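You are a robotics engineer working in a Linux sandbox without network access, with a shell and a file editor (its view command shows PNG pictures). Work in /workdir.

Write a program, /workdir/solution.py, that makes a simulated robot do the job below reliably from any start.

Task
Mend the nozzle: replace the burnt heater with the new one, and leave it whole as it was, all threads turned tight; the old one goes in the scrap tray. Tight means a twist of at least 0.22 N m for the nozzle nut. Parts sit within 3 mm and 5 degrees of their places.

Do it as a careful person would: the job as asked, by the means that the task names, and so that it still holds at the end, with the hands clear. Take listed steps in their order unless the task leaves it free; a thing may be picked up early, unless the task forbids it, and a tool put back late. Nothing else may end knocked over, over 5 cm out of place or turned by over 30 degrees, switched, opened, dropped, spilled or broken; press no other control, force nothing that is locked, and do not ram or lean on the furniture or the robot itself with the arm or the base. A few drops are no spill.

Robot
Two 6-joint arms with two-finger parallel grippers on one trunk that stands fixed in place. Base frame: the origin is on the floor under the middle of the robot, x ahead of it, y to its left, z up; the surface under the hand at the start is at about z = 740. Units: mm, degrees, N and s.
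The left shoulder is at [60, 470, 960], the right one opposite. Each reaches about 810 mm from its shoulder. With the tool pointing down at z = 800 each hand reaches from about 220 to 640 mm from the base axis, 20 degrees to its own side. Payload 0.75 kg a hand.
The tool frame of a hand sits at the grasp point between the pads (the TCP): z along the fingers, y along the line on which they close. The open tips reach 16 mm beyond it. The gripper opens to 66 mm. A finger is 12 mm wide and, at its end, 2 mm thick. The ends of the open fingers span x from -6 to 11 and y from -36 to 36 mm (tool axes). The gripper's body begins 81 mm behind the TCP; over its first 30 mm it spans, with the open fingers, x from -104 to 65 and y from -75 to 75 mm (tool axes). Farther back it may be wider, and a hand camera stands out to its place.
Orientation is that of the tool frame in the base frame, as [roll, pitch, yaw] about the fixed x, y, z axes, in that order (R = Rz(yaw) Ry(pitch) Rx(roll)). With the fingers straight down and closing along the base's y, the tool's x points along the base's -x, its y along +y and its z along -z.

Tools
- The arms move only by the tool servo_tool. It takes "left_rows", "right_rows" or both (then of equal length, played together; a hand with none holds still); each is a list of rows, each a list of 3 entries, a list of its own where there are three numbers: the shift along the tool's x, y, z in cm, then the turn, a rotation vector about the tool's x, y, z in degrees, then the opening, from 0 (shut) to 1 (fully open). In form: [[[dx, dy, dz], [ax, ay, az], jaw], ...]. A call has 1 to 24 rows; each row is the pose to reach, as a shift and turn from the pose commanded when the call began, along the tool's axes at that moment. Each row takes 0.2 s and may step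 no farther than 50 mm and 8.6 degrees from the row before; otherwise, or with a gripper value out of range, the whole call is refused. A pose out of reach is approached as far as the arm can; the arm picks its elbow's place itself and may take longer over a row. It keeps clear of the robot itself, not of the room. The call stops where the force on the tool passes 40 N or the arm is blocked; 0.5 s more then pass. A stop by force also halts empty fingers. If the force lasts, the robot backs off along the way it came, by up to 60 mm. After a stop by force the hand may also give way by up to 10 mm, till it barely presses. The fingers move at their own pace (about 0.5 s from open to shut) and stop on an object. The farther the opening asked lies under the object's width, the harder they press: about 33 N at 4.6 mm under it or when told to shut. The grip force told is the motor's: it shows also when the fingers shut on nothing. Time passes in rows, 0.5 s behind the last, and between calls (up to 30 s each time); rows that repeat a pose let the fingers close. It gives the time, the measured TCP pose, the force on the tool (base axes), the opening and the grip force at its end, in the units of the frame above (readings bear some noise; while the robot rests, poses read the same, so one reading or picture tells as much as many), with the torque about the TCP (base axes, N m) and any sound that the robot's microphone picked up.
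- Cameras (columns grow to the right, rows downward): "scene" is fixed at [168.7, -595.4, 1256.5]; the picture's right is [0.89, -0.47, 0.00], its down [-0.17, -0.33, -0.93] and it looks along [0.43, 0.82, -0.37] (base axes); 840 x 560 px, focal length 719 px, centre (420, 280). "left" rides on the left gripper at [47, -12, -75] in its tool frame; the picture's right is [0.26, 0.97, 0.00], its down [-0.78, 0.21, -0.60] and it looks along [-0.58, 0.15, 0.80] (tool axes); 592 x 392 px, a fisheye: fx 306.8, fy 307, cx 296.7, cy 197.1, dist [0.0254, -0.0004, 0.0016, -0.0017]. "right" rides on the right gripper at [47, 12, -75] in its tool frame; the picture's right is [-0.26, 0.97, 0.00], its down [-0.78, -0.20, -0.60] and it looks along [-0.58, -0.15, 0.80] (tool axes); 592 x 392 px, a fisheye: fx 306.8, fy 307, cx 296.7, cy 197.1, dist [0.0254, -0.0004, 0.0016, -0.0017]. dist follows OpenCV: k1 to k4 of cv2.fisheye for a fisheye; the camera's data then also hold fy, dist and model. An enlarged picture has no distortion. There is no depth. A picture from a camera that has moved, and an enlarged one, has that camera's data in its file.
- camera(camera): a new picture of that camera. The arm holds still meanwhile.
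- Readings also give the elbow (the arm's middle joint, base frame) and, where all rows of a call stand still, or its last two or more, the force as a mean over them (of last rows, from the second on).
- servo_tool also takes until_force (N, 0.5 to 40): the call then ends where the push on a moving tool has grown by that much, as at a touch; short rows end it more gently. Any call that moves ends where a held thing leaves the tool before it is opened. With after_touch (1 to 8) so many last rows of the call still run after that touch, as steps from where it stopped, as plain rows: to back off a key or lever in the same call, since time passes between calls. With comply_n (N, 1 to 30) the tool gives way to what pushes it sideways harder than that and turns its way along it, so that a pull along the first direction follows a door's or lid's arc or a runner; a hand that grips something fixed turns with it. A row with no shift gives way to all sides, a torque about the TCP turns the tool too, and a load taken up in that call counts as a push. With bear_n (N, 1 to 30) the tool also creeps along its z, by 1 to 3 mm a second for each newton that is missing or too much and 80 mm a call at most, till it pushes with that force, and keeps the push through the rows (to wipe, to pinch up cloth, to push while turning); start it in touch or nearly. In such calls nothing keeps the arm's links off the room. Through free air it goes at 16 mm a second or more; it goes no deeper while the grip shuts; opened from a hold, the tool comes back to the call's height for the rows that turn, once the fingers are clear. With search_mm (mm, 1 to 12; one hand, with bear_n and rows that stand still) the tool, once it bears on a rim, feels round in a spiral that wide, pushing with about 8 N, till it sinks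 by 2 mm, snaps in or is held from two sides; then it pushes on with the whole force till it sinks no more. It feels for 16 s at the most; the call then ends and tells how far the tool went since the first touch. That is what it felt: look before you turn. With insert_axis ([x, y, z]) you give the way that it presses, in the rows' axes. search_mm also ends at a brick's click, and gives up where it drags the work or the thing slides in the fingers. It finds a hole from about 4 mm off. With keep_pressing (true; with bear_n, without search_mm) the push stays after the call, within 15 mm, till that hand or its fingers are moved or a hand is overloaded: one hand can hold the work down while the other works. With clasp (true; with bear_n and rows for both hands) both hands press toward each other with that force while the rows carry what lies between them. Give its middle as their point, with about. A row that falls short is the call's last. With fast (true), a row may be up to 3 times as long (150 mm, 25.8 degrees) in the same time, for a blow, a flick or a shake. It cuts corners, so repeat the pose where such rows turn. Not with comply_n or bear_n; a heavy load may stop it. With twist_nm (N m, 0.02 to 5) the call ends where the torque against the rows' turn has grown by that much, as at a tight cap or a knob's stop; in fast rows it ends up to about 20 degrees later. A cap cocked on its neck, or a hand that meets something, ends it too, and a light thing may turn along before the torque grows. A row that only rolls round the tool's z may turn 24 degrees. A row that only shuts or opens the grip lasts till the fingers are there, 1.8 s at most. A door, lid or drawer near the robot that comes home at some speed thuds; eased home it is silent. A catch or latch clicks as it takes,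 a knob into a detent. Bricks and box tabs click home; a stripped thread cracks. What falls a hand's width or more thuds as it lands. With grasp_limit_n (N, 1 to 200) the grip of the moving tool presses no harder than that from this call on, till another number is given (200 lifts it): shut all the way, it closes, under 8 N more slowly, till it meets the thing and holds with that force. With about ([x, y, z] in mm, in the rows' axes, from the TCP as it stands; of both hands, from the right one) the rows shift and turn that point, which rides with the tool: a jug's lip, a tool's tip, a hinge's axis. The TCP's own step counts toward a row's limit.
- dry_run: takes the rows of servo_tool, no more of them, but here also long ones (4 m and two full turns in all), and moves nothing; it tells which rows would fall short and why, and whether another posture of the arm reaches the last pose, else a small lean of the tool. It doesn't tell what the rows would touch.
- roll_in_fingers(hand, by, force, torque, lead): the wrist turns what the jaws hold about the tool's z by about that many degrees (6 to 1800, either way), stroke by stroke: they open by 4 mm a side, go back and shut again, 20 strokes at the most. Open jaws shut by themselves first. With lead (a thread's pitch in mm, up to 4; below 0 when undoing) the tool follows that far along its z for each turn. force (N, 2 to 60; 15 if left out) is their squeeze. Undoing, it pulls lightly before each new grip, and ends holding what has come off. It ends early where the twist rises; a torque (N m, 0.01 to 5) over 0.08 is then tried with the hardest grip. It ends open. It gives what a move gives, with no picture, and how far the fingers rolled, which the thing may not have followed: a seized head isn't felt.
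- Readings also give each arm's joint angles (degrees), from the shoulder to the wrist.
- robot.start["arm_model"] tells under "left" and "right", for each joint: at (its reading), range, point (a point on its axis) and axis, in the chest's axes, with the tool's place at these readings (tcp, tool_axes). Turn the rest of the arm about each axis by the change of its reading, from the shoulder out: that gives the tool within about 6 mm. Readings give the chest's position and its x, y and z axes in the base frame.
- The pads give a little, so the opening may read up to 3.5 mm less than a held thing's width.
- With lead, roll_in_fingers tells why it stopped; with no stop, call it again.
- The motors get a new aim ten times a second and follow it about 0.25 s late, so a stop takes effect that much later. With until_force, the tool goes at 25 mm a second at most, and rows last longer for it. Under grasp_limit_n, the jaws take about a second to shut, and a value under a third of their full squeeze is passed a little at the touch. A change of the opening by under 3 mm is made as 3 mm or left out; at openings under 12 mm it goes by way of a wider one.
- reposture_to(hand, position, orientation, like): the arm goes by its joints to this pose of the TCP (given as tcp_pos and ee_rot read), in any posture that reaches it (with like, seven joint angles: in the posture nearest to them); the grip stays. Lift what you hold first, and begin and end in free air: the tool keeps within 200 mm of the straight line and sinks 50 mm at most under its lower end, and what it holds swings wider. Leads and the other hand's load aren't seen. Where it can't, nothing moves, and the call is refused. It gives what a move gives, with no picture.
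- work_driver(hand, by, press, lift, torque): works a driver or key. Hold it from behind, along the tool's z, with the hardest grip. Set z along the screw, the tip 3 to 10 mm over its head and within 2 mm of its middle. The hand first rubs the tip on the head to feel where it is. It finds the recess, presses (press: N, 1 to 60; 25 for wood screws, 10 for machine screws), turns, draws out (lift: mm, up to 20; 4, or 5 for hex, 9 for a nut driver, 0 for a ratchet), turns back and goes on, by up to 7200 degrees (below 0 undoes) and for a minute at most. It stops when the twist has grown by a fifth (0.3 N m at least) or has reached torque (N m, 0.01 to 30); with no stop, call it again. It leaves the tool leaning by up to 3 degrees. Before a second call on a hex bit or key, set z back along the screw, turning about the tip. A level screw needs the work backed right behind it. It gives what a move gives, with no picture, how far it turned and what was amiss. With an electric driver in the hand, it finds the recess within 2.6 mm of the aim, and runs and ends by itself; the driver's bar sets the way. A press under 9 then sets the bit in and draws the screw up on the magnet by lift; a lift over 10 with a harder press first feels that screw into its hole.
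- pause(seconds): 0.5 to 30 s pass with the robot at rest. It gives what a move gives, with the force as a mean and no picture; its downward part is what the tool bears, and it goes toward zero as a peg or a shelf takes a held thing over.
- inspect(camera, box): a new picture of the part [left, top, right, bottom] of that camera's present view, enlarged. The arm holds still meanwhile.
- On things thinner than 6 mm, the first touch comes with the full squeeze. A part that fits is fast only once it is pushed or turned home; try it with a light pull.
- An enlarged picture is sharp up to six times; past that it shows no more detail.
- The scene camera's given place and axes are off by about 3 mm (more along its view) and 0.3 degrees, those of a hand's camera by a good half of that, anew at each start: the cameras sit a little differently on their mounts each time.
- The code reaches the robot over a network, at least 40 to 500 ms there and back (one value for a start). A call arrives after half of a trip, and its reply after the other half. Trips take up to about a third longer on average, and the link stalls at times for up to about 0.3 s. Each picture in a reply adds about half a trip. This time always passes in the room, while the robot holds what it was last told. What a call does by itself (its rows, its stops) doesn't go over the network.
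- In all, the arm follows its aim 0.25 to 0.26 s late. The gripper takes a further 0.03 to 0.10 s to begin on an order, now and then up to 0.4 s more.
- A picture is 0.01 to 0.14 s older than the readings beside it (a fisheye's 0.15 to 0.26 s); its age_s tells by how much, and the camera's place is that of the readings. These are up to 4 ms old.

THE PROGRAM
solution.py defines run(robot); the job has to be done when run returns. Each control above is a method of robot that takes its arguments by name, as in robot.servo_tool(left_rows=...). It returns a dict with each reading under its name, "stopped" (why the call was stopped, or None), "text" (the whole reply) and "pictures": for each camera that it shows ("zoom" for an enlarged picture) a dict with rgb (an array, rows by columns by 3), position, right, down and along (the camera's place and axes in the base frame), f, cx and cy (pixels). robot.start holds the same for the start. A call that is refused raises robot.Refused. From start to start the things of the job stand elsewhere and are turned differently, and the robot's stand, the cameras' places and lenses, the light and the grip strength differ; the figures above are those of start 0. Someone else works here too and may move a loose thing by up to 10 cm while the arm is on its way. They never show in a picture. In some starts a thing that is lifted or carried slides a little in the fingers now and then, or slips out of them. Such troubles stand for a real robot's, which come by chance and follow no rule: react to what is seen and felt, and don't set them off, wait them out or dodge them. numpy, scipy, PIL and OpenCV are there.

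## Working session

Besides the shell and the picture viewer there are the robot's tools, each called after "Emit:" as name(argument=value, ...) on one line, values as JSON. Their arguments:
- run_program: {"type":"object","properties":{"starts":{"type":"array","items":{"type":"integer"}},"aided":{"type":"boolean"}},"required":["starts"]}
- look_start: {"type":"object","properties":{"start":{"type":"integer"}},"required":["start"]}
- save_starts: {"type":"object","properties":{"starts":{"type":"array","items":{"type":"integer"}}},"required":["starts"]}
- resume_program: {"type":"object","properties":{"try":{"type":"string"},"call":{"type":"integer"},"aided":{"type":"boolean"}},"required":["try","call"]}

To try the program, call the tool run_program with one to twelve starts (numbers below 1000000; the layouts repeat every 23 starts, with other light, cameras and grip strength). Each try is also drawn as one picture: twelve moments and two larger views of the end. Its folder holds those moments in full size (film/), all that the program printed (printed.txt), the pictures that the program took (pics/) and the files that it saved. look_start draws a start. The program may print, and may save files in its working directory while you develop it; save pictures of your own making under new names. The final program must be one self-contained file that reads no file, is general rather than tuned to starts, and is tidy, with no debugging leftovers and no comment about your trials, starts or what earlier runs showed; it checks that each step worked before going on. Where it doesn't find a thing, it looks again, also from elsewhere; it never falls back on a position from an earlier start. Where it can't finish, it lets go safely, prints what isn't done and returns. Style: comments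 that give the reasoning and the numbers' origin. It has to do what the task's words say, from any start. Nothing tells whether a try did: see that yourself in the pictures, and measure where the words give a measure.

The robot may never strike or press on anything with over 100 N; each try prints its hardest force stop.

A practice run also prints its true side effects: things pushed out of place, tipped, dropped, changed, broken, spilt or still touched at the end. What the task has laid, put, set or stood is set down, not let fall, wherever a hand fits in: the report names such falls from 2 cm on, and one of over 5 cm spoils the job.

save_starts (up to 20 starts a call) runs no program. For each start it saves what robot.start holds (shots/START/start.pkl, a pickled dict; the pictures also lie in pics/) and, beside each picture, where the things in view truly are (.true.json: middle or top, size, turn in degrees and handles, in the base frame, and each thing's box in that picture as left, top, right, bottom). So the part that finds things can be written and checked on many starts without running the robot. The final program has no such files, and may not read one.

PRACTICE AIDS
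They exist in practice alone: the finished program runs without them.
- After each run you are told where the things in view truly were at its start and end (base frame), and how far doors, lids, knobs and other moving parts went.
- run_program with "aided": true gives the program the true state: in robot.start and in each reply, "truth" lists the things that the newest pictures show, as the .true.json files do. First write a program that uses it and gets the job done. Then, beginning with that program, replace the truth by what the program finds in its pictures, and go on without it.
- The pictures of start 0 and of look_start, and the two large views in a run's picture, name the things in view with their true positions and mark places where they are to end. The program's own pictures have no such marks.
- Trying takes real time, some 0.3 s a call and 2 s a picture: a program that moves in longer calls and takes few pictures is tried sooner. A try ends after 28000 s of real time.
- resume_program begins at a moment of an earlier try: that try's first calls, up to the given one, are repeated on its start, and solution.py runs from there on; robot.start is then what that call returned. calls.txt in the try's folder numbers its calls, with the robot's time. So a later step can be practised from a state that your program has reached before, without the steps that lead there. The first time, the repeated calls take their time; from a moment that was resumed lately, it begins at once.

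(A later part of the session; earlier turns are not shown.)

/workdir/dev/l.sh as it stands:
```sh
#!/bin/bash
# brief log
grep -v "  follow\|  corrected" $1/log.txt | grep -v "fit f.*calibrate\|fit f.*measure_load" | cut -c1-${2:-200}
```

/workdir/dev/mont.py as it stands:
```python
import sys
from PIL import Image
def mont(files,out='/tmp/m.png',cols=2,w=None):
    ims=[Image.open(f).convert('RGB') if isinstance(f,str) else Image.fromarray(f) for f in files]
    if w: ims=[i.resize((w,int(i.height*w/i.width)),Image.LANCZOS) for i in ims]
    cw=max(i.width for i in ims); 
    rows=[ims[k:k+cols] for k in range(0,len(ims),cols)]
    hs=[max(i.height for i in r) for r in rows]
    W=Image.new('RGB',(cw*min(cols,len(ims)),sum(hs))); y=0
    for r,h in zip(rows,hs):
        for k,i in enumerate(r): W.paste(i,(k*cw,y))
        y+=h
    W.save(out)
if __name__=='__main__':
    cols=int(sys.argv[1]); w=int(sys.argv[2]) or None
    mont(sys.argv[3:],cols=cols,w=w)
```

Emit:
run_program(starts=[1,3,7,8,10,13,14,17], aided=true)

```text
start 1: the program ran to its end; ended at 312 s after 147 calls; force stops 0; side effects: hn nut is still touched; picture: runs/014_start1/film.png
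truly, at the start (base frame, mm): insulating ring middle [490.0, 100.0, 787.0], turned -90.0 degrees; new heater middle [613.0, 209.0, 771.0], turned 55.0 degrees; cover tube middle [490.0, 100.0, 825.0], turned -90.0 degrees; copper tip middle [490.0, 100.0, 877.0], turned -90.0 degrees; nozzle nut middle [490.0, 100.0, 872.0], turned -90.0 degrees; scrap top [560.0, -140.0, 744.0], turned -90.0 degrees; geared core middle [360.0, 480.0, 780.0], turned -81.0 degrees
truly, at the end (base frame, mm): insulating ring middle [490.0, 100.0, 787.0], turned -90.0 degrees; new heater middle [613.0, 209.0, 771.0], turned 55.0 degrees; cover tube middle [490.0, 100.0, 825.0], turned -90.0 degrees; copper tip middle [490.0, 100.0, 877.0], turned -90.0 degrees; nozzle nut middle [208.0, 211.0, 1075.0], turned -110.0 degrees; burnt heater middle [490.0, 100.0, 823.0], turned -90.0 degrees; scrap top [560.0, -140.0, 744.0], turned -90.0 degrees; geared core middle [360.0, 480.0, 780.0], turned -81.0 degrees
Trying again, since as the nozzle nut sits in the fingers, the hand can't bring it there.
Trying again, since there is no place to set the nozzle nut down.
Trying again, since there is no place to set the nozzle nut down.
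Trying again, since there is no place to set the nozzle nut down.
Trying again, since there is no place to set the nozzle nut down.
Trying again, since there is no place to set the nozzle nut down.
Trying again, since there is no place to set the nozzle nut down.
Trying again, since there is no place to set the nozzle nut down.
Trying again, since there is no place to set the nozzle nut down.
Trying again, since there is no place to set the nozzle nut down.
Trying again, since there is no place to set the nozzle nut down.
Trying again, since there is no place to set the nozzle nut down.
Trying again, since there is no place to set the nozzle nut down.
Trying again, since there is no place to set the nozzle nut down.
Stopped, since the nozzle nut could not be brought to its place. Not done: take the nut off; take the cover off; put the burnt heater in the tray; fit the new heater; fit the cover; put the nut on; tighten the nut.
While clearing the hand, there is no place to set the nozzle nut down.

start 3: the program ran to its end; ended at 703 s after 347 calls; force stops 0; side effects: none; picture: runs/014_start3/film.png
truly, at the start (base frame, mm): insulating ring middle [490.0, 100.0, 787.0], turned -90.0 degrees; new heater middle [639.0, 149.0, 771.0], turned 95.0 degrees; cover tube middle [490.0, 100.0, 825.0], turned -90.0 degrees; copper tip middle [490.0, 100.0, 877.0], turned -90.0 degrees; nozzle nut middle [490.0, 100.0, 872.0], turned -90.0 degrees; scrap top [560.0, -140.0, 744.0], turned -90.0 degrees; geared core middle [360.0, 480.0, 780.0], turned -81.0 degrees; scrap tray middle [560.0, -140.0, 757.0], turned -90.0 degrees
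truly, at the end (base frame, mm): insulating ring middle [490.0, 100.0, 787.0], turned -90.0 degrees; cover tube middle [489.0, 100.0, 825.0], turned -85.0 degrees; copper tip middle [490.0, 100.0, 877.0], turned -90.0 degrees; nozzle nut middle [490.0, 100.0, 872.0], turned -99.0 degrees; burnt heater middle [561.0, -135.0, 775.0], turned -128.0 degrees; scrap top [560.0, -140.0, 744.0], turned -90.0 degrees; geared core middle [360.0, 480.0, 780.0], turned -81.0 degrees
Done: the heater is replaced and the nut is tight.

start 7: the program ran to its end; ended at 671 s after 313 calls; force stops 0; side effects: none; picture: runs/014_start7/film.png
truly, at the start (base frame, mm): insulating ring middle [490.0, -150.0, 787.0], turned -90.0 degrees; new heater middle [529.0, 98.0, 771.0], turned 47.0 degrees; cover tube middle [490.0, -150.0, 825.0], turned -90.0 degrees; copper tip middle [490.0, -150.0, 877.0], turned -90.0 degrees; nozzle nut middle [490.0, -150.0, 872.0], turned -90.0 degrees; scrap top [560.0, -390.0, 744.0], turned -90.0 degrees; geared core middle [360.0, 230.0, 780.0], turned -81.0 degrees; scrap tray middle [560.0, -390.0, 757.0], turned -90.0 degrees
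truly, at the end (base frame, mm): insulating ring middle [490.0, -150.0, 787.0], turned -91.0 degrees; new heater middle [490.0, -150.0, 823.0], turned 5.0 degrees; cover tube middle [491.0, -150.0, 825.0], turned -92.0 degrees; copper tip middle [490.0, -150.0, 877.0], turned -90.0 degrees; nozzle nut middle [490.0, -150.0, 872.0], turned -114.0 degrees; burnt heater middle [562.0, -384.0, 775.0], turned -122.0 degrees; scrap top [560.0, -390.0, 744.0], turned -90.0 degrees; geared core middle [360.0, 230.0, 780.0], turned -81.0 degrees
Done: the heater is replaced and the nut is tight.

start 8: the program ran to its end; ended at 354 s after 179 calls; force stops 0; side effects: hn nut is still touched; picture: runs/014_start8/film.png
truly, at the start (base frame, mm): insulating ring middle [490.0, -100.0, 787.0], turned -90.0 degrees; new heater middle [475.0, 111.0, 771.0], turned -154.0 degrees; cover tube middle [490.0, -100.0, 825.0], turned -90.0 degrees; copper tip middle [490.0, -100.0, 877.0], turned -90.0 degrees; nozzle nut middle [490.0, -100.0, 872.0], turned -90.0 degrees; scrap top [560.0, -340.0, 744.0], turned -90.0 degrees; scrap tray middle [560.0, -340.0, 757.0], turned -90.0 degrees; geared core middle [360.0, 280.0, 780.0], turned -81.0 degrees; leaflet middle [762.0, -110.0, 873.0], turned -94.0 degrees
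truly, at the end (base frame, mm): insulating ring middle [490.0, -100.0, 787.0], turned -90.0 degrees; new heater middle [475.0, 111.0, 771.0], turned -154.0 degrees; cover tube middle [490.0, -100.0, 825.0], turned -90.0 degrees; copper tip middle [490.0, -100.0, 877.0], turned -90.0 degrees; nozzle nut middle [200.0, -209.0, 1073.0], turned -71.0 degrees; burnt heater middle [490.0, -100.0, 823.0], turned -90.0 degrees; scrap top [560.0, -340.0, 744.0], turned -90.0 degrees; geared core middle [360.0, 280.0, 780.0], turned -81.0 degrees
Trying again, since as the nozzle nut sits in the fingers, the hand can't bring it there.
Trying again, since there is no place to set the nozzle nut down.
Trying again, since there is no place to set the nozzle nut down.
Trying again, since there is no place to set the nozzle nut down.
Trying again, since there is no place to set the nozzle nut down.
Trying again, since there is no place to set the nozzle nut down.
Trying again, since there is no place to set the nozzle nut down.
Trying again, since there is no place to set the nozzle nut down.
Trying again, since there is no place to set the nozzle nut down.
Trying again, since there is no place to set the nozzle nut down.
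Trying again, since there is no place to set the nozzle nut down.
Trying again, since there is no place to set the nozzle nut down.
Trying again, since there is no place to set the nozzle nut down.
Trying again, since there is no place to set the nozzle nut down.
Stopped, since the nozzle nut could not be brought to its place. Not done: take the nut off; take the cover off; put the burnt heater in the tray; fit the new heater; fit the cover; put the nut on; tighten the nut.
While clearing the hand, there is no place to set the nozzle nut down.

start 10: the program ran to its end; ended at 275 s after 144 calls; force stops 0; side effects: hn nut is still touched; picture: runs/014_start10/film.png
truly, at the start (base frame, mm): insulating ring middle [540.0, 150.0, 787.0], turned -90.0 degrees; new heater middle [447.0, 72.0, 771.0], turned -127.0 degrees; cover tube middle [540.0, 150.0, 825.0], turned -90.0 degrees; copper tip middle [540.0, 150.0, 877.0], turned -90.0 degrees; nozzle nut middle [540.0, 150.0, 872.0], turned -90.0 degrees; scrap top [610.0, -90.0, 744.0], turned -90.0 degrees; geared core middle [410.0, 530.0, 780.0], turned -81.0 degrees; scrap tray middle [610.0, -90.0, 757.0], turned -90.0 degrees
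truly, at the end (base frame, mm): insulating ring middle [540.0, 150.0, 787.0], turned -90.0 degrees; new heater middle [447.0, 72.0, 771.0], turned -127.0 degrees; cover tube middle [540.0, 150.0, 825.0], turned -90.0 degrees; copper tip middle [540.0, 150.0, 877.0], turned -90.0 degrees; nozzle nut middle [197.0, 203.0, 1068.0], turned -109.0 degrees; burnt heater middle [540.0, 150.0, 823.0], turned -90.0 degrees; scrap top [610.0, -90.0, 744.0], turned -90.0 degrees
Trying again, since as the nozzle nut sits in the fingers, the hand can't bring it there.
Trying again, since there is no place to set the nozzle nut down.
Trying again, since there is no place to set the nozzle nut down.
Trying again, since there is no place to set the nozzle nut down.
Trying again, since there is no place to set the nozzle nut down.
Trying again, since there is no place to set the nozzle nut down.
Trying again, since there is no place to set the nozzle nut down.
Trying again, since there is no place to set the nozzle nut down.
Trying again, since there is no place to set the nozzle nut down.
Trying again, since there is no place to set the nozzle nut down.
Trying again, since there is no place to set the nozzle nut down.
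Trying again, since there is no place to set the nozzle nut down.
Trying again, since there is no place to set the nozzle nut down.
Trying again, since there is no place to set the nozzle nut down.
Stopped, since the nozzle nut could not be brought to its place. Not done: take the nut off; take the cover off; put the burnt heater in the tray; fit the new heater; fit the cover; put the nut on; tighten the nut.
While clearing the hand, there is no place to set the nozzle nut down.

start 13: the program ran to its end; ended at 733 s after 393 calls; force stops 0; side effects: none; picture: runs/014_start13/film.png
truly, at the start (base frame, mm): insulating ring middle [490.0, 100.0, 787.0], turned -90.0 degrees; new heater middle [638.0, 84.0, 771.0], turned 33.0 degrees; cover tube middle [490.0, 100.0, 825.0], turned -90.0 degrees; copper tip middle [490.0, 100.0, 877.0], turned -90.0 degrees; nozzle nut middle [490.0, 100.0, 872.0], turned -90.0 degrees; scrap top [560.0, -140.0, 744.0], turned -90.0 degrees; geared core middle [360.0, 480.0, 780.0], turned -81.0 degrees; scrap tray middle [560.0, -140.0, 757.0], turned -90.0 degrees; tip holder middle [570.0, 470.0, 751.0], turned -90.0 degrees
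truly, at the end (base frame, mm): insulating ring middle [490.0, 100.0, 787.0], turned -90.0 degrees; cover tube middle [491.0, 100.0, 825.0], turned -88.0 degrees; copper tip middle [490.0, 100.0, 877.0], turned -90.0 degrees; nozzle nut middle [490.0, 100.0, 872.0], turned -101.0 degrees; burnt heater middle [558.0, -146.0, 775.0], turned -130.0 degrees; scrap top [560.0, -140.0, 744.0], turned -90.0 degrees; geared core middle [360.0, 480.0, 780.0], turned -81.0 degrees
Trying again, since the new heater is not where it was.
Done: the heater is replaced and the nut is tight.

start 14: the program ran to its end; ended at 643 s after 332 calls; force stops 0; side effects: none; picture: runs/014_start14/film.png
truly, at the start (base frame, mm): insulating ring middle [490.0, 100.0, 787.0], turned -90.0 degrees; new heater middle [322.0, 102.0, 771.0], turned -42.0 degrees; cover tube middle [490.0, 100.0, 825.0], turned -90.0 degrees; copper tip middle [490.0, 100.0, 877.0], turned -90.0 degrees; nozzle nut middle [490.0, 100.0, 872.0], turned -90.0 degrees; scrap top [560.0, -140.0, 744.0], turned -90.0 degrees; geared core middle [360.0, 480.0, 780.0], turned -81.0 degrees
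truly, at the end (base frame, mm): insulating ring middle [490.0, 100.0, 787.0], turned -90.0 degrees; new heater middle [490.0, 100.0, 823.0], turned -26.0 degrees; cover tube middle [491.0, 100.0, 825.0], turned -87.0 degrees; copper tip middle [490.0, 100.0, 877.0], turned -90.0 degrees; nozzle nut middle [490.0, 100.0, 872.0], turned -84.0 degrees; burnt heater middle [560.0, -136.0, 775.0], turned -131.0 degrees; scrap top [560.0, -140.0, 744.0], turned -90.0 degrees; geared core middle [360.0, 480.0, 780.0], turned -81.0 degrees
Done: the heater is replaced and the nut is tight.

start 17: the program ran to its end; ended at 801 s after 331 calls; force stops 0; side effects: none; picture: runs/014_start17/film.png
truly, at the start (base frame, mm): insulating ring middle [490.0, -100.0, 787.0], turned -90.0 degrees; new heater middle [617.0, 81.0, 771.0], turned 119.0 degrees; cover tube middle [490.0, -100.0, 825.0], turned -90.0 degrees; copper tip middle [490.0, -100.0, 877.0], turned -90.0 degrees; nozzle nut middle [490.0, -100.0, 872.0], turned -90.0 degrees; scrap top [560.0, -340.0, 744.0], turned -90.0 degrees; geared core middle [360.0, 280.0, 780.0], turned -81.0 degrees
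truly, at the end (base frame, mm): insulating ring middle [490.0, -100.0, 787.0], turned -90.0 degrees; new heater middle [490.0, -100.0, 823.0], turned 81.0 degrees; cover tube middle [490.0, -99.0, 825.0], turned -93.0 degrees; copper tip middle [490.0, -100.0, 877.0], turned -91.0 degrees; nozzle nut middle [490.0, -100.0, 872.0], turned -117.0 degrees; burnt heater middle [554.0, -326.0, 775.0], turned -115.0 degrees; scrap top [561.0, -340.0, 744.0], turned -90.0 degrees; geared core middle [360.0, 280.0, 780.0], turned -81.0 degrees
Done: the heater is replaced and the nut is tight.
```

```bash
cd /workdir; for s in 1 8 10; do dev/l.sh runs/014_start$s 190 | grep -A3 "NOTE bring" | head -4; done; for s in 3 7 13 14 17; do echo == $s; dev/l.sh runs/014_start$s 170 | grep "bring\|peck\|seat\|TROUBLE\|STOPPED\|TEXT\|on post\|tighten" | sed 's/NOTE //' ; done
```

```text
[177s #80] NOTE bring nozzle nut left tilt 15.00 from [486.89  96.94 877.76] [0. 0. 1.] to [373.96 195.66 752.5 ] [0. 0. 1.]
[200s #90]   held [-1.29 -0.99 -1.48] axis [-15.46  -0.38] was [-1.45  0.2  -1.06] [-15.32  -0.35] opening 33.10
[200s #90] NOTE TROUBLE as the nozzle nut sits in the fingers, the hand can't bring it there
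[209s #94] NOTE TROUBLE there is no place to set the nozzle nut down
[178s #80] NOTE bring nozzle nut right tilt 15.00 from [489.64 -99.33 877.06] [0. 0. 1.] to [ 376.06 -197.3   752.5 ] [0. 0. 1.]
[201s #90]   held [-0.81 -0.51 -3.05] axis [-15.2    0.02] was [-0.44  0.3  -0.97] [-15.34  -0.03] opening 32.40
[201s #90] NOTE TROUBLE as the nozzle nut sits in the fingers, the hand can't bring it there
[212s #96] NOTE TROUBLE there is no place to set the nozzle nut down
[159s #79] NOTE bring nozzle nut left tilt 15.00 from [538.52 150.77 877.79] [0. 0. 1.] to [413.73 234.   752.5 ] [0. 0. 1.]
[177s #87]   held [-0.54  0.27 -1.47] axis [-14.92  -0.11] was [0.35 0.49 0.05] [-14.99  -0.21] opening 32.30
[177s #87] NOTE TROUBLE as the nozzle nut sits in the fingers, the hand can't bring it there
[185s #91] NOTE TROUBLE there is no place to set the nozzle nut down
== 3
[41s #26] on post nozzle nut 119.19
[126s #65] on post nozzle nut 125.19
[134s #67] bring nozzle nut left tilt 15.00 from [492.98 104.96 877.69] [0. 0. 1.] to [378.3  201.65 752.5 ] [0. 0. 1.]
[173s #85] bring cover tube left tilt 15.00 from [492.98 104.96 825.5 ] [0. 0. 1.] to [328.3  126.65 773.5 ] [0. 0. 1.]
[223s #107] bring burnt heater left tilt 15.00 from [492.98 104.96 823.  ] [0. 0. 1.] to [362.98  31.49 771.  ] [0. 0. 1.]
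[267s #124] bring burnt heater right tilt 15.00 from [364.83  30.44 771.1 ] [0.01 0.   1.  ] to [ 576.56 -119.58  775.  ] [0. 0. 1.]
[330s #154] bring new heater left tilt 25.00 from [637.13 144.17 775.68] [-0. -0.  1.] to [428.3  276.65 771.  ] [0. 0. 1.]
[374s #175] bring new heater left tilt 15.00 from [429.12 274.53 773.76] [-0.01 -0.01  1.  ] to [492.98 104.96 823.  ] [0. 0. 1.]
[413s #195] peck new heater 131.50 (-0.2, 0) -8.64 [ -1.06   0.94 122.86]
[430s #205] peck new heater 117.00 (-0.2, 0) -8.30 [ -1.26   0.29 108.69]
[435s #207] seat 0.50
[442s #213] on post new heater 52.39
[442s #213] bring cover tube left tilt 15.00 from [327.8  127.1  776.41] [-0.01  0.01  1.  ] to [492.98 104.96 825.5 ] [0. 0. 1.]
[482s #233] peck cover tube 114.00 (-0.2, 0) -8.09 [ -1.5    0.27 105.9 ]
[489s #237] peck cover tube 67.50 (-0.2, 0) -8.37 [-1.63  0.99 59.13]
[491s #238] seat 0.63
[497s #244] on post cover tube 52.19
[497s #244] bring nozzle nut left tilt 15.00 from [382.18 198.28 753.17] [0.01 0.   1.  ] to [492.98 104.96 877.5 ] [0. 0. 1.]
[547s #269] peck nozzle nut 140.00 (-0.2, 0) -8.87 [ -1.62   1.17 131.13]
[552s #273] peck nozzle nut 131.50 (-0.2, 0) -6.09 [ -0.53   0.46 125.4 ]
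[554s #274] seat 0.41
[560s #280] on post nozzle nut 125.21
[566s #283] on post nozzle nut 125.89
[680s #331] STOPPED stopped in row 14 (left hand): the torque grew by the amount asked; the commanded pose is now the measured one ['left_ft_force: [0.0, 1.1, -1.4]', 'le
[681s #332] tighten -0.10 -53.30 -51.50 [ -0.33  -0.45 141.45] 32.20
[682s #333] tighten -0.25 -52.08 -50.00 [ -0.33  -0.45 141.45] 32.20
[682s #334] tighten -0.25 -50.69 -48.50 [ -0.23  -0.45 141.35] 32.20
[683s #335] tighten -0.27 -49.31 -47.00 [ -0.23  -0.55 141.45] 32.20
[684s #336] tighten -0.31 -47.98 -45.50 [ -0.23  -0.55 141.45] 32.20
[685s #337] tighten -0.36 -46.40 -44.00 [ -0.23  -0.55 141.35] 32.20
[686s #338] tighten -0.35 -45.19 -42.50 [ -0.22  -0.65 141.35] 32.20
[687s #339] tighten -0.41 -43.68 -41.00 [ -0.32  -0.65 141.35] 32.20
[694s #346] on post nozzle nut 119.13
== 7
[39s #22] on post nozzle nut 118.98
[132s #65] on post nozzle nut 124.67
[141s #67] bring nozzle nut right tilt 15.00 from [ 493.59 -144.97  877.17] [0. 0. 1.] to [ 373.58 -234.96  752.5 ] [0. 0. 1.]
[181s #85] bring cover tube right tilt 15.00 from [ 493.59 -144.97  825.5 ] [0. 0. 1.] to [ 323.58 -159.96  773.5 ] [0. 0. 1.]
[219s #101] bring burnt heater right tilt 15.00 from [ 493.59 -144.97  823.  ] [0. 0. 1.] to [ 580.11 -400.28  775.  ] [0. 0. 1.]
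[271s #124] bring new heater left tilt 15.00 from [529.66 103.02 771.67] [0. 0. 1.] to [363.59 -43.49 771.  ] [0. 0. 1.]
[322s #148] bring new heater right tilt 15.00 from [364.67 -45.67 772.42] [-0. -0.  1.] to [ 493.59 -144.97  823.  ] [0. 0. 1.]
[368s #168] peck new heater 131.50 (-0.2, 0) -12.10 [ -1.04  -0.82 119.4 ]
[379s #174] peck new heater 117.00 (-0.2, 0) -9.74 [ -0.47  -0.46 107.26]
[384s #176] seat 0.36
[390s #182] on post new heater 52.03
[390s #182] bring cover tube right tilt 15.00 from [ 326.81 -160.02  775.43] [ 0.   -0.01  1.  ] to [ 493.59 -144.97  825.5 ] [0. 0. 1.]
[434s #201] peck cover tube 114.00 (-0.2, 0) -12.43 [ -1.05  -1.21 101.57]
[445s #207] peck cover tube 67.50 (-0.2, 0) -10.97 [-0.55 -0.35 56.54]
[447s #208] seat 0.23
[453s #214] on post cover tube 52.05
[453s #214] bring nozzle nut right tilt 15.00 from [ 374.77 -234.31  753.31] [ 0.01 -0.01  1.  ] to [ 493.59 -144.97  877.5 ] [0. 0. 1.]
[493s #232] peck nozzle nut 140.00 (-0.2, 0) -10.27 [ -0.54   0.27 129.73]
[499s #236] peck nozzle nut 131.50 (-0.2, 0) -6.31 [ -0.1   -0.08 125.19]
[501s #237] seat -0.21
[507s #243] on post nozzle nut 124.63
[514s #246] on post nozzle nut 125.11
[642s #291] STOPPED stopped in row 13 (right hand): the torque grew by the amount asked; the commanded pose is now the measured one ['left_ft_force: [-0.2, 0.1, -0.1]', '
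[643s #292] tighten -0.10 -63.02 -61.92 [ -1.31  -7.58 141.88] 32.20
[644s #293] tighten -0.11 -61.30 -60.42 [ -1.41  -7.58 141.88] 32.20
[645s #294] tighten -0.11 -60.01 -58.92 [ -1.51  -7.58 141.88] 32.20
[646s #295] tighten -0.13 -58.62 -57.42 [ -1.61  -7.58 141.88] 32.20
[647s #296] tighten -0.23 -57.31 -55.92 [ -1.61  -7.58 141.88] 32.20
[648s #297] tighten -0.22 -55.67 -54.42 [ -1.71  -7.58 141.78] 32.20
[648s #298] tighten -0.20 -54.19 -52.92 [ -1.91  -7.58 141.88] 32.20
[649s #299] tighten -0.24 -52.88 -51.42 [ -1.91  -7.58 141.78] 32.20
[650s #300] tighten -0.28 -51.59 -49.92 [ -2.01  -7.58 141.78] 32.20
[651s #301] tighten -0.28 -50.24 -48.42 [ -2.11  -7.58 141.78] 32.20
[652s #302] tighten -0.37 -49.01 -46.92 [ -2.21  -7.58 141.78] 32.20
[653s #303] tighten -0.33 -47.47 -45.42 [ -2.21  -7.28 141.78] 32.20
[654s #304] tighten -0.37 -45.97 -43.92 [ -2.31  -7.18 141.78] 32.20
[655s #305] tighten -0.44 -44.77 -42.42 [ -2.41  -7.08 141.78] 32.20
[662s #312] on post nozzle nut 118.95
== 13
[34s #24] on post nozzle nut 118.81
[135s #76] on post nozzle nut 124.99
[141s #78] bring nozzle nut left tilt 15.00 from [488.29  98.94 877.49] [0. 0. 1.] to [374.89 197.14 752.5 ] [0. 0. 1.]
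[180s #97] bring cover tube left tilt 15.00 from [488.29  98.94 825.5 ] [0. 0. 1.] to [324.89 122.14 773.5 ] [0. 0. 1.]
[224s #117] bring burnt heater left tilt 15.00 from [488.29  98.94 823.  ] [0. 0. 1.] to [358.29  29.68 771.  ] [0. 0. 1.]
[264s #133] bring burnt heater right tilt 15.00 from [361.55  30.15 772.69] [-0.01  0.    1.  ] to [ 569.9  -125.39  775.  ] [0. 0. 1.]
[323s #163] bring new heater left tilt 35.00 from [637.12  84.75 768.54] [0.   0.01 1.  ] to [449.89 247.14 771.  ] [0. 0. 1.]
[335s #167] TROUBLE the new heater is not where it was
[352s #177] bring new heater left tilt 35.00 from [635.29  85.56 771.71] [-0.01 -0.01  1.  ] to [424.89 272.14 771.  ] [0. 0. 1.]
[391s #198] bring new heater left tilt 15.00 from [434.35 267.95 762.28] [-0.01 -0.03  1.  ] to [488.29  98.94 823.  ] [0. 0. 1.]
[425s #216] peck new heater 131.50 (-0.2, 0) -8.72 [  0.43   0.16 122.78]
[438s #226] peck new heater 117.00 (-0.2, 0) -10.39 [  0.62   0.94 106.61]
[442s #228] seat 0.11
[448s #234] on post new heater 51.73
[448s #234] bring cover tube left tilt 15.00 from [326.37 123.24 776.54] [-0.01  0.    1.  ] to [488.29  98.94 825.5 ] [0. 0. 1.]
[498s #263] peck cover tube 114.00 (-0.2, 0) -10.21 [  0.16  -0.59 103.79]
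[506s #267] peck cover tube 67.50 (-0.2, 0) -9.67 [-0.43  1.55 57.82]
[507s #268] seat 0.63
[513s #274] on post cover tube 51.91
[513s #274] bring nozzle nut left tilt 15.00 from [376.13 194.92 752.88] [-0.   -0.01  1.  ] to [488.29  98.94 877.5 ] [0. 0. 1.]
[553s #296] peck nozzle nut 140.00 (-0.2, 0) -8.18 [  1.12   0.84 131.82]
[566s #304] peck nozzle nut 131.50 (-0.2, 0) -6.25 [ -0.06   0.12 125.25]
[567s #305] seat 0.15
[572s #311] on post nozzle nut 125.78
[578s #314] on post nozzle nut 125.87
[713s #376] STOPPED stopped in row 13 (left hand): the torque grew by the amount asked; the commanded pose is now the measured one ['left_ft_force: [-0.6, 0.4, 1.2]', 'le
[714s #377] tighten -0.12 -56.89 -55.29 [ -1.44  -1.09 143.09] 32.20
[715s #378] tighten -0.23 -55.88 -53.79 [ -1.54  -1.09 143.19] 32.20
[715s #379] tighten -0.23 -54.60 -52.29 [ -1.54  -0.99 143.19] 32.20
[716s #380] tighten -0.26 -53.31 -50.79 [ -1.24  -1.09 143.09] 32.20
[717s #381] tighten -0.30 -51.65 -49.29 [ -1.44  -0.89 143.09] 32.20
[718s #382] tighten -0.32 -50.17 -47.79 [ -1.44  -0.89 143.19] 32.20
[718s #383] tighten -0.34 -48.94 -46.29 [ -1.34  -0.89 143.09] 32.20
[719s #384] tighten -0.34 -47.46 -44.79 [ -1.34  -0.89 143.19] 32.20
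[720s #385] tighten -0.40 -46.17 -43.29 [ -0.64  -0.99 143.29] 32.20
[726s #392] on post nozzle nut 119.18
== 14
[32s #19] on post nozzle nut 118.81
[123s #66] on post nozzle nut 125.26
[129s #68] bring nozzle nut left tilt 15.00 from [489.69  94.88 877.76] [0. 0. 1.] to [376.69 218.53 752.5 ] [0. 0. 1.]
[166s #86] bring cover tube left tilt 15.00 from [489.69  94.88 825.5 ] [0. 0. 1.] to [476.69 243.53 773.5 ] [0. 0. 1.]
[211s #106] bring burnt heater left tilt 15.00 from [489.69  94.88 823.  ] [0. 0. 1.] to [359.69   3.46 771.  ] [0. 0. 1.]
[253s #123] bring burnt heater right tilt 15.00 from [362.42   2.97 772.34] [0.01 0.   1.  ] to [ 561.81 -154.73  775.  ] [0. 0. 1.]
[308s #153] bring new heater left tilt 15.00 from [322.67  95.69 771.11] [ 0.01 -0.01  1.  ] to [489.69  94.88 823.  ] [0. 0. 1.]
[349s #173] peck new heater 131.50 (-0.2, 0) -10.65 [ -2.3    0.28 120.83]
[355s #177] peck new heater 117.00 (-0.2, 0) -9.90 [ -0.79   0.46 107.09]
[360s #179] seat 0.40
[365s #185] on post new heater 51.64
[365s #185] bring cover tube left tilt 15.00 from [477.15 241.61 775.04] [-0. -0.  1.] to [489.69  94.88 825.5 ] [0. 0. 1.]
[411s #208] peck cover tube 114.00 (-0.2, 0) -9.57 [ -0.8    0.25 104.42]
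[429s #219] peck cover tube 67.50 (-0.2, 0) -9.23 [-0.48  1.14 58.26]
[431s #220] seat 0.37
[436s #226] on post cover tube 52.31
[436s #226] bring nozzle nut left tilt 15.00 from [378.27 215.87 752.84] [0.02 0.02 1.  ] to [489.69  94.88 877.5 ] [0. 0. 1.]
[478s #247] peck nozzle nut 140.00 (-0.2, 0) -8.56 [  0.21  -0.01 131.44]
[492s #256] peck nozzle nut 131.50 (-0.2, 0) -6.62 [ -0.41  -0.06 124.88]
[494s #257] seat -0.22
[499s #263] on post nozzle nut 125.33
[504s #266] on post nozzle nut 125.49
[622s #316] STOPPED stopped in row 11 (left hand): the torque grew by the amount asked; the commanded pose is now the measured one ['left_ft_force: [5.0, -2.8, 3.5]', 'le
[623s #317] tighten -0.18 -71.40 -69.81 [  1.65   0.17 141.92] 32.40
[624s #318] tighten -0.23 -70.25 -68.31 [  1.45   0.27 141.92] 32.40
[624s #319] tighten -0.22 -68.83 -66.81 [  1.45   0.17 141.92] 32.40
[625s #320] tighten -0.27 -67.65 -65.31 [  1.45   0.17 141.92] 32.40
[626s #321] tighten -0.31 -66.03 -63.81 [  1.45   0.17 142.02] 32.40
[627s #322] tighten -0.29 -64.71 -62.31 [  1.55   0.07 142.02] 32.40
[628s #323] tighten -0.37 -63.24 -60.81 [  1.55   0.07 142.02] 32.40
[628s #324] tighten -0.39 -61.92 -59.31 [  1.55  -0.03 142.02] 32.40
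[635s #331] on post nozzle nut 119.33
== 17
[105s #52] on post nozzle nut 119.07
[221s #101] on post nozzle nut 124.30
[230s #103] bring nozzle nut right tilt 15.00 from [ 495.62 -106.2   876.8 ] [0. 0. 1.] to [ 380.47 -202.34  752.5 ] [0. 0. 1.]
[277s #121] bring cover tube right tilt 15.00 from [ 495.62 -106.2   825.5 ] [0. 0. 1.] to [ 305.47 -152.34  773.5 ] [0. 0. 1.]
[319s #137] bring burnt heater right tilt 15.00 from [ 495.62 -106.2   823.  ] [0. 0. 1.] to [ 592.96 -307.16  775.  ] [0. 0. 1.]
[376s #159] bring new heater left tilt 25.00 from [613.67  62.65 765.51] [0.01 0.02 1.  ] to [365.62 -31.86 771.  ] [0. 0. 1.]
[427s #179] bring new heater right tilt 15.00 from [367.   -33.55 774.54] [-0.02 -0.01  1.  ] to [ 495.62 -106.2   823.  ] [0. 0. 1.]
[476s #198] peck new heater 131.50 (-0.2, 0) -11.22 [ -0.54  -1.1  120.28]
[485s #203] peck new heater 117.00 (-0.2, 0) -8.56 [ -0.23  -0.38 108.44]
[490s #205] seat 0.84
[498s #211] on post new heater 52.04
[498s #211] bring cover tube right tilt 15.00 from [ 306.18 -151.18  775.65] [-0.01  0.    1.  ] to [ 495.62 -106.2   825.5 ] [0. 0. 1.]
[544s #229] peck cover tube 114.00 (-0.2, 0) -9.04 [ -0.45  -0.71 104.96]
[558s #235] peck cover tube 67.50 (-0.2, 0) -9.42 [-0.34 -0.45 58.08]
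[560s #236] seat -0.02
[568s #242] on post cover tube 51.76
[568s #242] bring nozzle nut right tilt 15.00 from [ 382.29 -200.63  752.2 ] [-0.01  0.01  1.  ] to [ 495.62 -106.2   877.5 ] [0. 0. 1.]
[616s #262] peck nozzle nut 140.00 (-0.2, 0) -7.89 [ -0.13  -0.59 132.11]
[628s #267] peck nozzle nut 131.50 (-0.2, 0) -6.47 [  0.18  -0.42 125.03]
[629s #268] seat -0.07
[637s #274] on post nozzle nut 125.22
[643s #277] on post nozzle nut 125.29
[772s #314] STOPPED stopped in row 14 (right hand): the torque grew by the amount asked; the commanded pose is now the measured one ['left_ft_force: [-0.2, 0.3, -0.5]', '
[773s #315] tighten -0.14 -50.83 -49.43 [ -2.55  -3.78 141.92] 32.20
[774s #316] tighten -0.15 -49.81 -47.93 [ -2.55  -3.78 141.92] 32.20
[775s #317] tighten -0.16 -48.21 -46.43 [ -2.65  -3.78 141.82] 32.20
[776s #318] tighten -0.21 -46.72 -44.93 [ -2.75  -3.78 141.82] 32.20
[777s #319] tighten -0.29 -45.31 -43.43 [ -2.75  -3.68 141.92] 32.20
[778s #320] tighten -0.27 -44.09 -41.93 [ -2.85  -3.68 141.92] 32.20
[780s #321] tighten -0.32 -42.59 -40.43 [ -2.85  -3.68 141.92] 32.20
[781s #322] tighten -0.33 -41.19 -38.93 [ -2.95  -3.68 141.92] 32.20
[782s #323] tighten -0.38 -39.81 -37.43 [ -2.95  -3.58 141.92] 32.50
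[790s #330] on post nozzle nut 118.92
```

```bash
cd /workdir; for s in 7 17 13; do echo == $s; dev/l.sh runs/014_start$s 170 | grep "grip\|stroke" | sed 's/NOTE //' | tail -14 ; done; grep -B12 -A3 "STOPPED" runs/014_start7/log.txt | cut -c1-220
```

```text
== 7
[121s #57] grip [  0.34   0.35 147.16] 32.20
[124s #58] stroke 5 [  1.54  -3.86 146.86] 32.20 -0.01
[532s #252] grip [  1.39  -3.38 148.98] 32.20
[542s #254] stroke 0 [ -2.3   -1.17 146.78] 32.20 -0.02 124.43 None
[552s #259] grip [  2.29  -3.28 147.18] 32.20
[563s #261] stroke 1 [ -2.2   -0.37 144.78] 32.20 -0.04 124.62 None
[574s #267] grip [  1.99  -3.18 144.68] 32.20
[584s #269] stroke 2 [ -2.3   -0.37 142.38] 32.20 -0.01 124.64 None
[598s #276] grip [  1.29  -3.08 143.48] 32.20
[608s #278] stroke 3 [ -2.2   -0.77 141.38] 32.20 -0.03 124.67 None
[620s #284] grip [  0.79  -3.28 143.28] 32.20
[629s #286] stroke 4 [ -2.2   -0.87 141.28] 32.20 -0.06 124.60 None
[637s #290] grip [  2.09  -3.08 142.48] 32.20
[642s #291] stroke 5 [ -1.21  -7.58 141.88] 32.20 0.08 -63.42 stopped in row 13 (right hand): the torque grew by the amount asked; the commanded pose is now the meas
== 17
[208s #93] grip [ -1.29   1.51 147.57] 32.80
[212s #94] stroke 5 [  0.4   -1.29 147.17] 32.80 -0.01
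[668s #285] grip [  0.65  -1.08 150.12] 32.50
[679s #287] stroke 0 [ -2.24   0.53 147.52] 32.20 -0.04 124.73 None
[686s #290] grip [  1.35  -0.98 146.82] 32.20
[697s #292] stroke 1 [ -2.44   1.13 144.62] 32.20 -0.02 124.37 None
[705s #295] grip [  2.05  -0.78 145.12] 32.20
[716s #297] stroke 2 [ -2.64   1.53 143.32] 32.50 -0.01 124.39 None
[726s #301] grip [  0.15  -1.18 144.42] 32.20
[736s #303] stroke 3 [ -2.44   0.83 143.02] 32.20 -0.03 124.48 None
[744s #306] grip [  0.95  -1.18 140.52] 32.20
[754s #308] stroke 4 [ -2.54   1.43 139.12] 32.20 -0.04 124.41 None
[766s #313] grip [  0.75  -1.18 142.62] 32.20
[772s #314] stroke 5 [ -2.45  -3.78 141.92] 32.20 0.15 -50.93 stopped in row 14 (right hand): the torque grew by the amount asked; the commanded pose is now the meas
== 13
[125s #68] grip [  0.09  -0.61 147.29] 32.40
[128s #69] stroke 5 [ -0.71  -1.11 146.99] 32.20 0.03
[598s #324] grip [ -0.55   0.41 149.59] 32.40
[606s #326] stroke 0 [ -1.14  -1.29 147.99] 32.20 -0.05 124.35 None
[614s #331] grip [  0.05  -0.49 146.49] 32.40
[622s #333] stroke 1 [ -0.34  -1.09 145.19] 32.20 -0.03 124.40 None
[638s #343] grip [ -0.24  -0.49 144.69] 32.40
[646s #345] stroke 2 [ -0.44  -1.09 143.29] 32.20 -0.04 124.54 None
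[664s #355] grip [  0.15  -0.69 143.39] 32.70
[672s #357] stroke 3 [  0.06  -0.79 141.99] 32.40 0.01 124.74 None
[684s #363] grip [  0.05   0.11 143.29] 32.90
[692s #365] stroke 4 [ -0.64  -1.29 141.79] 32.90 -0.07 124.35 None
[710s #375] grip [  0.66  -1.59 143.89] 33.10
[713s #376] stroke 5 [ -1.44  -1.09 143.09] 32.20 0.19 -56.79 stopped in row 13 (left hand): the torque grew by the amount asked; the commanded pose is now the measu
[592s #273]   follow settle<grip_nut 4 at [ 494.59 -144.35  884.38] miss [-1.55  0.04 -1.11] way [ 1  1  1 -1 -1  0] lag [ 0.17 -0.19  1.38 -0.21 -0.81  0.25]
[594s #274]   follow settle<grip_nut 4 at [ 494.29 -143.95  884.68] miss [-1.84 -0.44 -1.42] way [ 1  1  1 -1 -1  1] lag [ 0.09  0.02  1.06 -0.15 -0.39  0.32]
[596s #275]   follow settle<grip_nut 4 at [ 493.49 -145.55  883.98] miss [-0.48  0.28 -0.82] way [-1  1  1  0 -1  0] lag [-0.14  0.23  0.54  0.04 -0.2  -0.02]
[598s #276] NOTE grip [  1.29  -3.08 143.48] 32.20
[608s #278] NOTE stroke 3 [ -2.2   -0.77 141.38] 32.20 -0.03 124.67 None
[614s #281]   follow settle<grip_nut 5 at [ 493.99 -143.75  885.08] miss [-1.05 -0.74 -1.98] way [ 1  1  1  1 -1 -1] lag [ 0.09 -0.11  1.4  -0.02 -1.01  0.03]
[616s #282]   follow settle<grip_nut 4 at [ 494.89 -144.65  882.78] miss [-1.58  0.27 -0.99] way [-1  1  1 -1 -1  0] lag [-0.11  0.21  0.62 -0.04  0.03  0.1 ]
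[618s #283]   follow settle<grip_nut 4 at [ 493.19 -145.25  883.48] miss [-0.17 -0.14 -1.57] way [ 0  1  1  1 -1  0] lag [-0.06  0.33  0.53 -0.05 -0.29  0.02]
[620s #284] NOTE grip [  0.79  -3.28 143.28] 32.20
[629s #286] NOTE stroke 4 [ -2.2   -0.87 141.28] 32.20 -0.06 124.60 None
[636s #289]   follow settle<grip_nut 5 at [ 494.29 -144.45  883.08] miss [-0.87 -0.   -1.08] way [ 1  1  1 -1 -1 -1] lag [ 0.11  0.2   0.66 -0.06 -0.22 -0.03]
[637s #290] NOTE grip [  2.09  -3.08 142.48] 32.20
[642s #291] STOPPED stopped in row 13 (right hand): the torque grew by the amount asked; the commanded pose is now the measured one ['left_ft_force: [-0.2, 0.1, -0.1]', 'left_opening: 65.5', 'left_gripper_force: 0.1', 'r
[642s #291] NOTE stroke 5 [ -1.21  -7.58 141.88] 32.20 0.08 -63.42 stopped in row 13 (right hand): the torque grew by the amount asked; the commanded pose is now the measured one
[643s #292] NOTE tighten -0.10 -63.02 -61.92 [ -1.31  -7.58 141.88] 32.20
[644s #293] NOTE tighten -0.11 -61.30 -60.42 [ -1.41  -7.58 141.88] 32.20
```

```bash
cd /workdir; dev/l.sh runs/014_start13 170 | sed -n '/bring new heater left tilt 35/,/peck/p' | head -30; dev/l.sh runs/014_start17 170 | head -30;  dev/l.sh runs/014_start3 170 | head -20
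```

```text
[323s #163] NOTE bring new heater left tilt 35.00 from [637.12  84.75 768.54] [0.   0.01 1.  ] to [449.89 247.14 771.  ] [0. 0. 1.]
[335s #167] fit f044 sight<examine new heater 0.44 [649.35  80.98 733.59] axis [ 0.19 -0.94]
[335s #167] NOTE TROUBLE the new heater is not where it was
[342s #170] fit f045 sight<search new heater 0.36 [550.79 490.75 755.02] axis [57.29 -1.06]
[342s #171] fit f046 sight<examine new heater 0.31 [552.27 496.9  746.5 ] axis [57.08 -3.44]
[342s #172] fit f047 sight<search new heater 0.67 [635.71  85.18 739.84] axis [-0.18 -0.18]
[342s #173] fit f048 sight<examine new heater 0.66 [635.57  85.78 740.71] axis [-0.52 -0.41]
[352s #177] NOTE bring new heater left tilt 35.00 from [635.29  85.56 771.71] [-0.01 -0.01  1.  ] to [424.89 272.14 771.  ] [0. 0. 1.]
[359s #180] fit f049 sight<examine new heater 0.49 [647.23  83.17 737.56] axis [-1.01  1.16]
[361s #182] fit f050 sight<examine new heater 0.52 [646.68  83.89 739.24] axis [-1.01  0.73]
[370s #187]   held [ 7.35  1.01 -7.36] axis [-36.52   0.13] was [0.28 0.47 0.53] [-34.94  -0.42] opening 27.10
[379s #190]   held [ 7.52  0.98 -7.44] axis [-36.5   0.1] was [ 7.35  1.01 -7.36] [-36.52   0.13] opening 26.90
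[391s #198] fit f053 sight<examine new heater 0.48 [434.63 268.76 731.29] axis [-0.53 -1.51]
[391s #198] NOTE bring new heater left tilt 15.00 from [434.35 267.95 762.28] [-0.01 -0.03  1.  ] to [488.29  98.94 823.  ] [0. 0. 1.]
[399s #201] fit f054 sight<examine new heater 0.54 [438.01 264.58 737.63] axis [-1.97  0.3 ]
[402s #203] fit f055 sight<examine new heater 0.67 [434.65 266.56 739.84] axis [-0.66 -0.66]
[410s #208]   held [0.6  1.02 0.86] axis [-15.39  -0.47] was [0.58 0.79 0.25] [-15.25  -0.36] opening 29.90
[416s #210]   held [0.41 1.03 1.05] axis [-15.74  -0.38] was [0.6  1.02 0.86] [-15.39  -0.47] opening 29.90
[421s #214]   held [0.44 1.03 1.03] axis [-15.79  -0.31] was [0.41 1.03 1.05] [-15.74  -0.38] opening 29.90
[425s #216] NOTE peck new heater 131.50 (-0.2, 0) -8.72 [  0.43   0.16 122.78]
[13s #4] fit f001 find_nozzle<survey nozzle 0.68 [ 491.1  -115.19  738.94] axis [0.01 0.  ]
[13s #6] fit f002 sight<search scrap tray 0.59 [ 560.81 -349.61  736.42] axis [0.37 0.31]
[13s #7] fit f003 sight<examine scrap tray 0.68 [ 588.45 -316.15  720.47] axis [ 0.11 -0.17]
[13s #9] fit f004 sight<search new heater 0.72 [658.54 103.29 755.12] axis [-49.56  28.75]
[13s #10] fit f005 sight<examine new heater 0.16 [676.28 122.01 749.9 ] axis [-55.05  15.67]
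[13s #11] fit f006 sight<search new heater 0.74 [651.35  90.82 755.15] axis [-49.08  29.57]
[13s #12] fit f007 sight<examine new heater 0.15 [672.4  104.9  745.79] axis [-49.61  28.46]
[13s #13] fit f008 sight<search new heater 0.63 [613.03  57.49 739.82] axis [ 0.   -0.01]
[13s #14] fit f009 sight<examine new heater 0.35 [620.33  69.16 735.93] axis [0.3  0.11]
[13s #15] fit f010 sight<search new heater 0.73 [676.12 132.14 755.13] axis [-49.18  29.39]
[13s #16] fit f011 sight<examine new heater 0.18 [695.93 144.38 751.05] axis [-50.99  26.1 ]
[13s #17] fit f012 sight<search new heater 0.73 [664.26 113.3  755.2 ] axis [-50.39  27.27]
[13s #18] fit f013 sight<examine new heater 0.18 [674.72 117.94 751.63] axis [-55.44  14.36]
[13s #19] fit f014 sight<search new heater 0.75 [662.71 109.65 755.15] axis [-49.49  28.88]
[13s #20] fit f015 sight<examine new heater 0.15 [687.06 128.59 746.22] axis [-51.38  25.36]
[54s #26] fit f018 sight<search new heater 0.73 [656.29 100.64 755.16] axis [-49.46  28.93]
[54s #27] fit f019 sight<examine new heater 0.12 [668.5  107.23 751.53] axis [-53.1   21.49]
[54s #28] fit f020 sight<search new heater 0.73 [656.49 100.86 755.14] axis [-49.08  29.56]
[54s #29] fit f021 sight<examine new heater 0.11 [672.36 105.37 750.73] axis [-50.15  27.68]
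[54s #30] fit f022 sight<search new heater 0.73 [691.63 159.6  755.1 ] axis [-49.16  29.44]
[54s #31] fit f023 sight<examine new heater 0.21 [691.99 137.46 761.6 ] axis [-49.74  28.35]
[54s #32] fit f024 sight<search new heater 0.63 [617.61  66.53 739.83] axis [ 0.   -0.01]
[54s #33] fit f025 sight<examine new heater 0.36 [624.71  77.71 736.05] axis [0.25 0.11]
[54s #34] fit f026 sight<search new heater 0.73 [668.8  122.34 755.21] axis [-50.41  27.24]
[54s #35] fit f027 sight<examine new heater 0.18 [676.82 124.7  752.66] axis [-55.81  12.78]
[54s #36] fit f028 sight<search new heater 0.73 [691.64 159.39 755.1 ] axis [-49.14  29.47]
[54s #37] fit f029 sight<examine new heater 0.19 [707.61 169.   750.23] axis [-52.51  22.9 ]
[89s #44] fit f032 sight<search new heater 0.58 [609.75  64.82 739.77] axis [0.07 0.15]
[89s #45] fit f033 sight<examine new heater 0.63 [613.26  62.1  734.51] axis [0.75 1.01]
[89s #46] fit f034 sight<search new heater 0.37 [576.31 203.35 755.19] axis [11.25 56.18]
[12s #4] fit f001 find_nozzle<survey nozzle 0.65 [489.92 104.18 740.15] axis [ 0.01 -0.  ]
[12s #6] fit f002 sight<search scrap tray 0.59 [ 561.37 -136.68  739.51] axis [-0.11 -0.06]
[12s #7] fit f003 sight<examine scrap tray 0.71 [ 573.51 -120.37  730.09] axis [-0.16 -0.26]
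[12s #9] fit f004 sight<search new heater 0.62 [721.19 202.26 755.16] axis [-49.92  28.12]
[12s #10] fit f005 sight<examine new heater 0.31 [723.12 206.08 753.91] axis [-49.99  28.  ]
[12s #11] fit f006 sight<search new heater 0.64 [639.95 153.49 740.26] axis [-0.    0.01]
[12s #12] fit f007 sight<examine new heater 0.69 [634.16 143.4  744.67] axis [-0.12  0.03]
[12s #13] fit f008 sight<search new heater 0.66 [638.84 151.76 740.99] axis [-0.    0.01]
[12s #14] fit f009 sight<examine new heater 0.69 [634.16 143.41 744.68] axis [-0.16 -0.04]
[12s #15] fit f010 sight<search new heater 0.67 [637.86 150.   741.81] axis [-0.01  0.02]
[12s #16] fit f011 sight<examine new heater 0.69 [634.14 143.41 744.67] axis [-0.07  0.05]
[12s #17] fit f012 sight<search new heater 0.65 [639.88 153.51 740.27] axis [-0.01  0.02]
[12s #18] fit f013 sight<examine new heater 0.69 [634.21 143.51 744.64] axis [-0.13  0.  ]
[12s #19] fit f014 sight<search new heater 0.63 [730.05 217.89 754.48] axis [-49.94  28.09]
[12s #20] fit f015 sight<examine new heater 0.31 [755.1  263.07 736.63] axis [-49.97  28.03]
[41s #26] fit f019 find_on_post<nut_height nozzle nut 0.69 [493.02 104.93 859.19] axis [0.32 0.05]
[41s #26] NOTE on post nozzle nut 119.19
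[55s #32] NOTE grip [ -0.26  -0.92 141.53] 32.80
[58s #33] NOTE stroke 0 [ -0.66  -1.52 142.53] 32.50 0.05
[69s #38] NOTE grip [  0.13  -1.02 143.53] 32.50
```

```bash
cd /workdir; python3 dev/mont.py 4 480 runs/014_start17/f0{04,05,08,09}.jpg runs/014_start13/f0{44,49,50,51,52,53,54,55}.jpg
```

```text
(no output)
```

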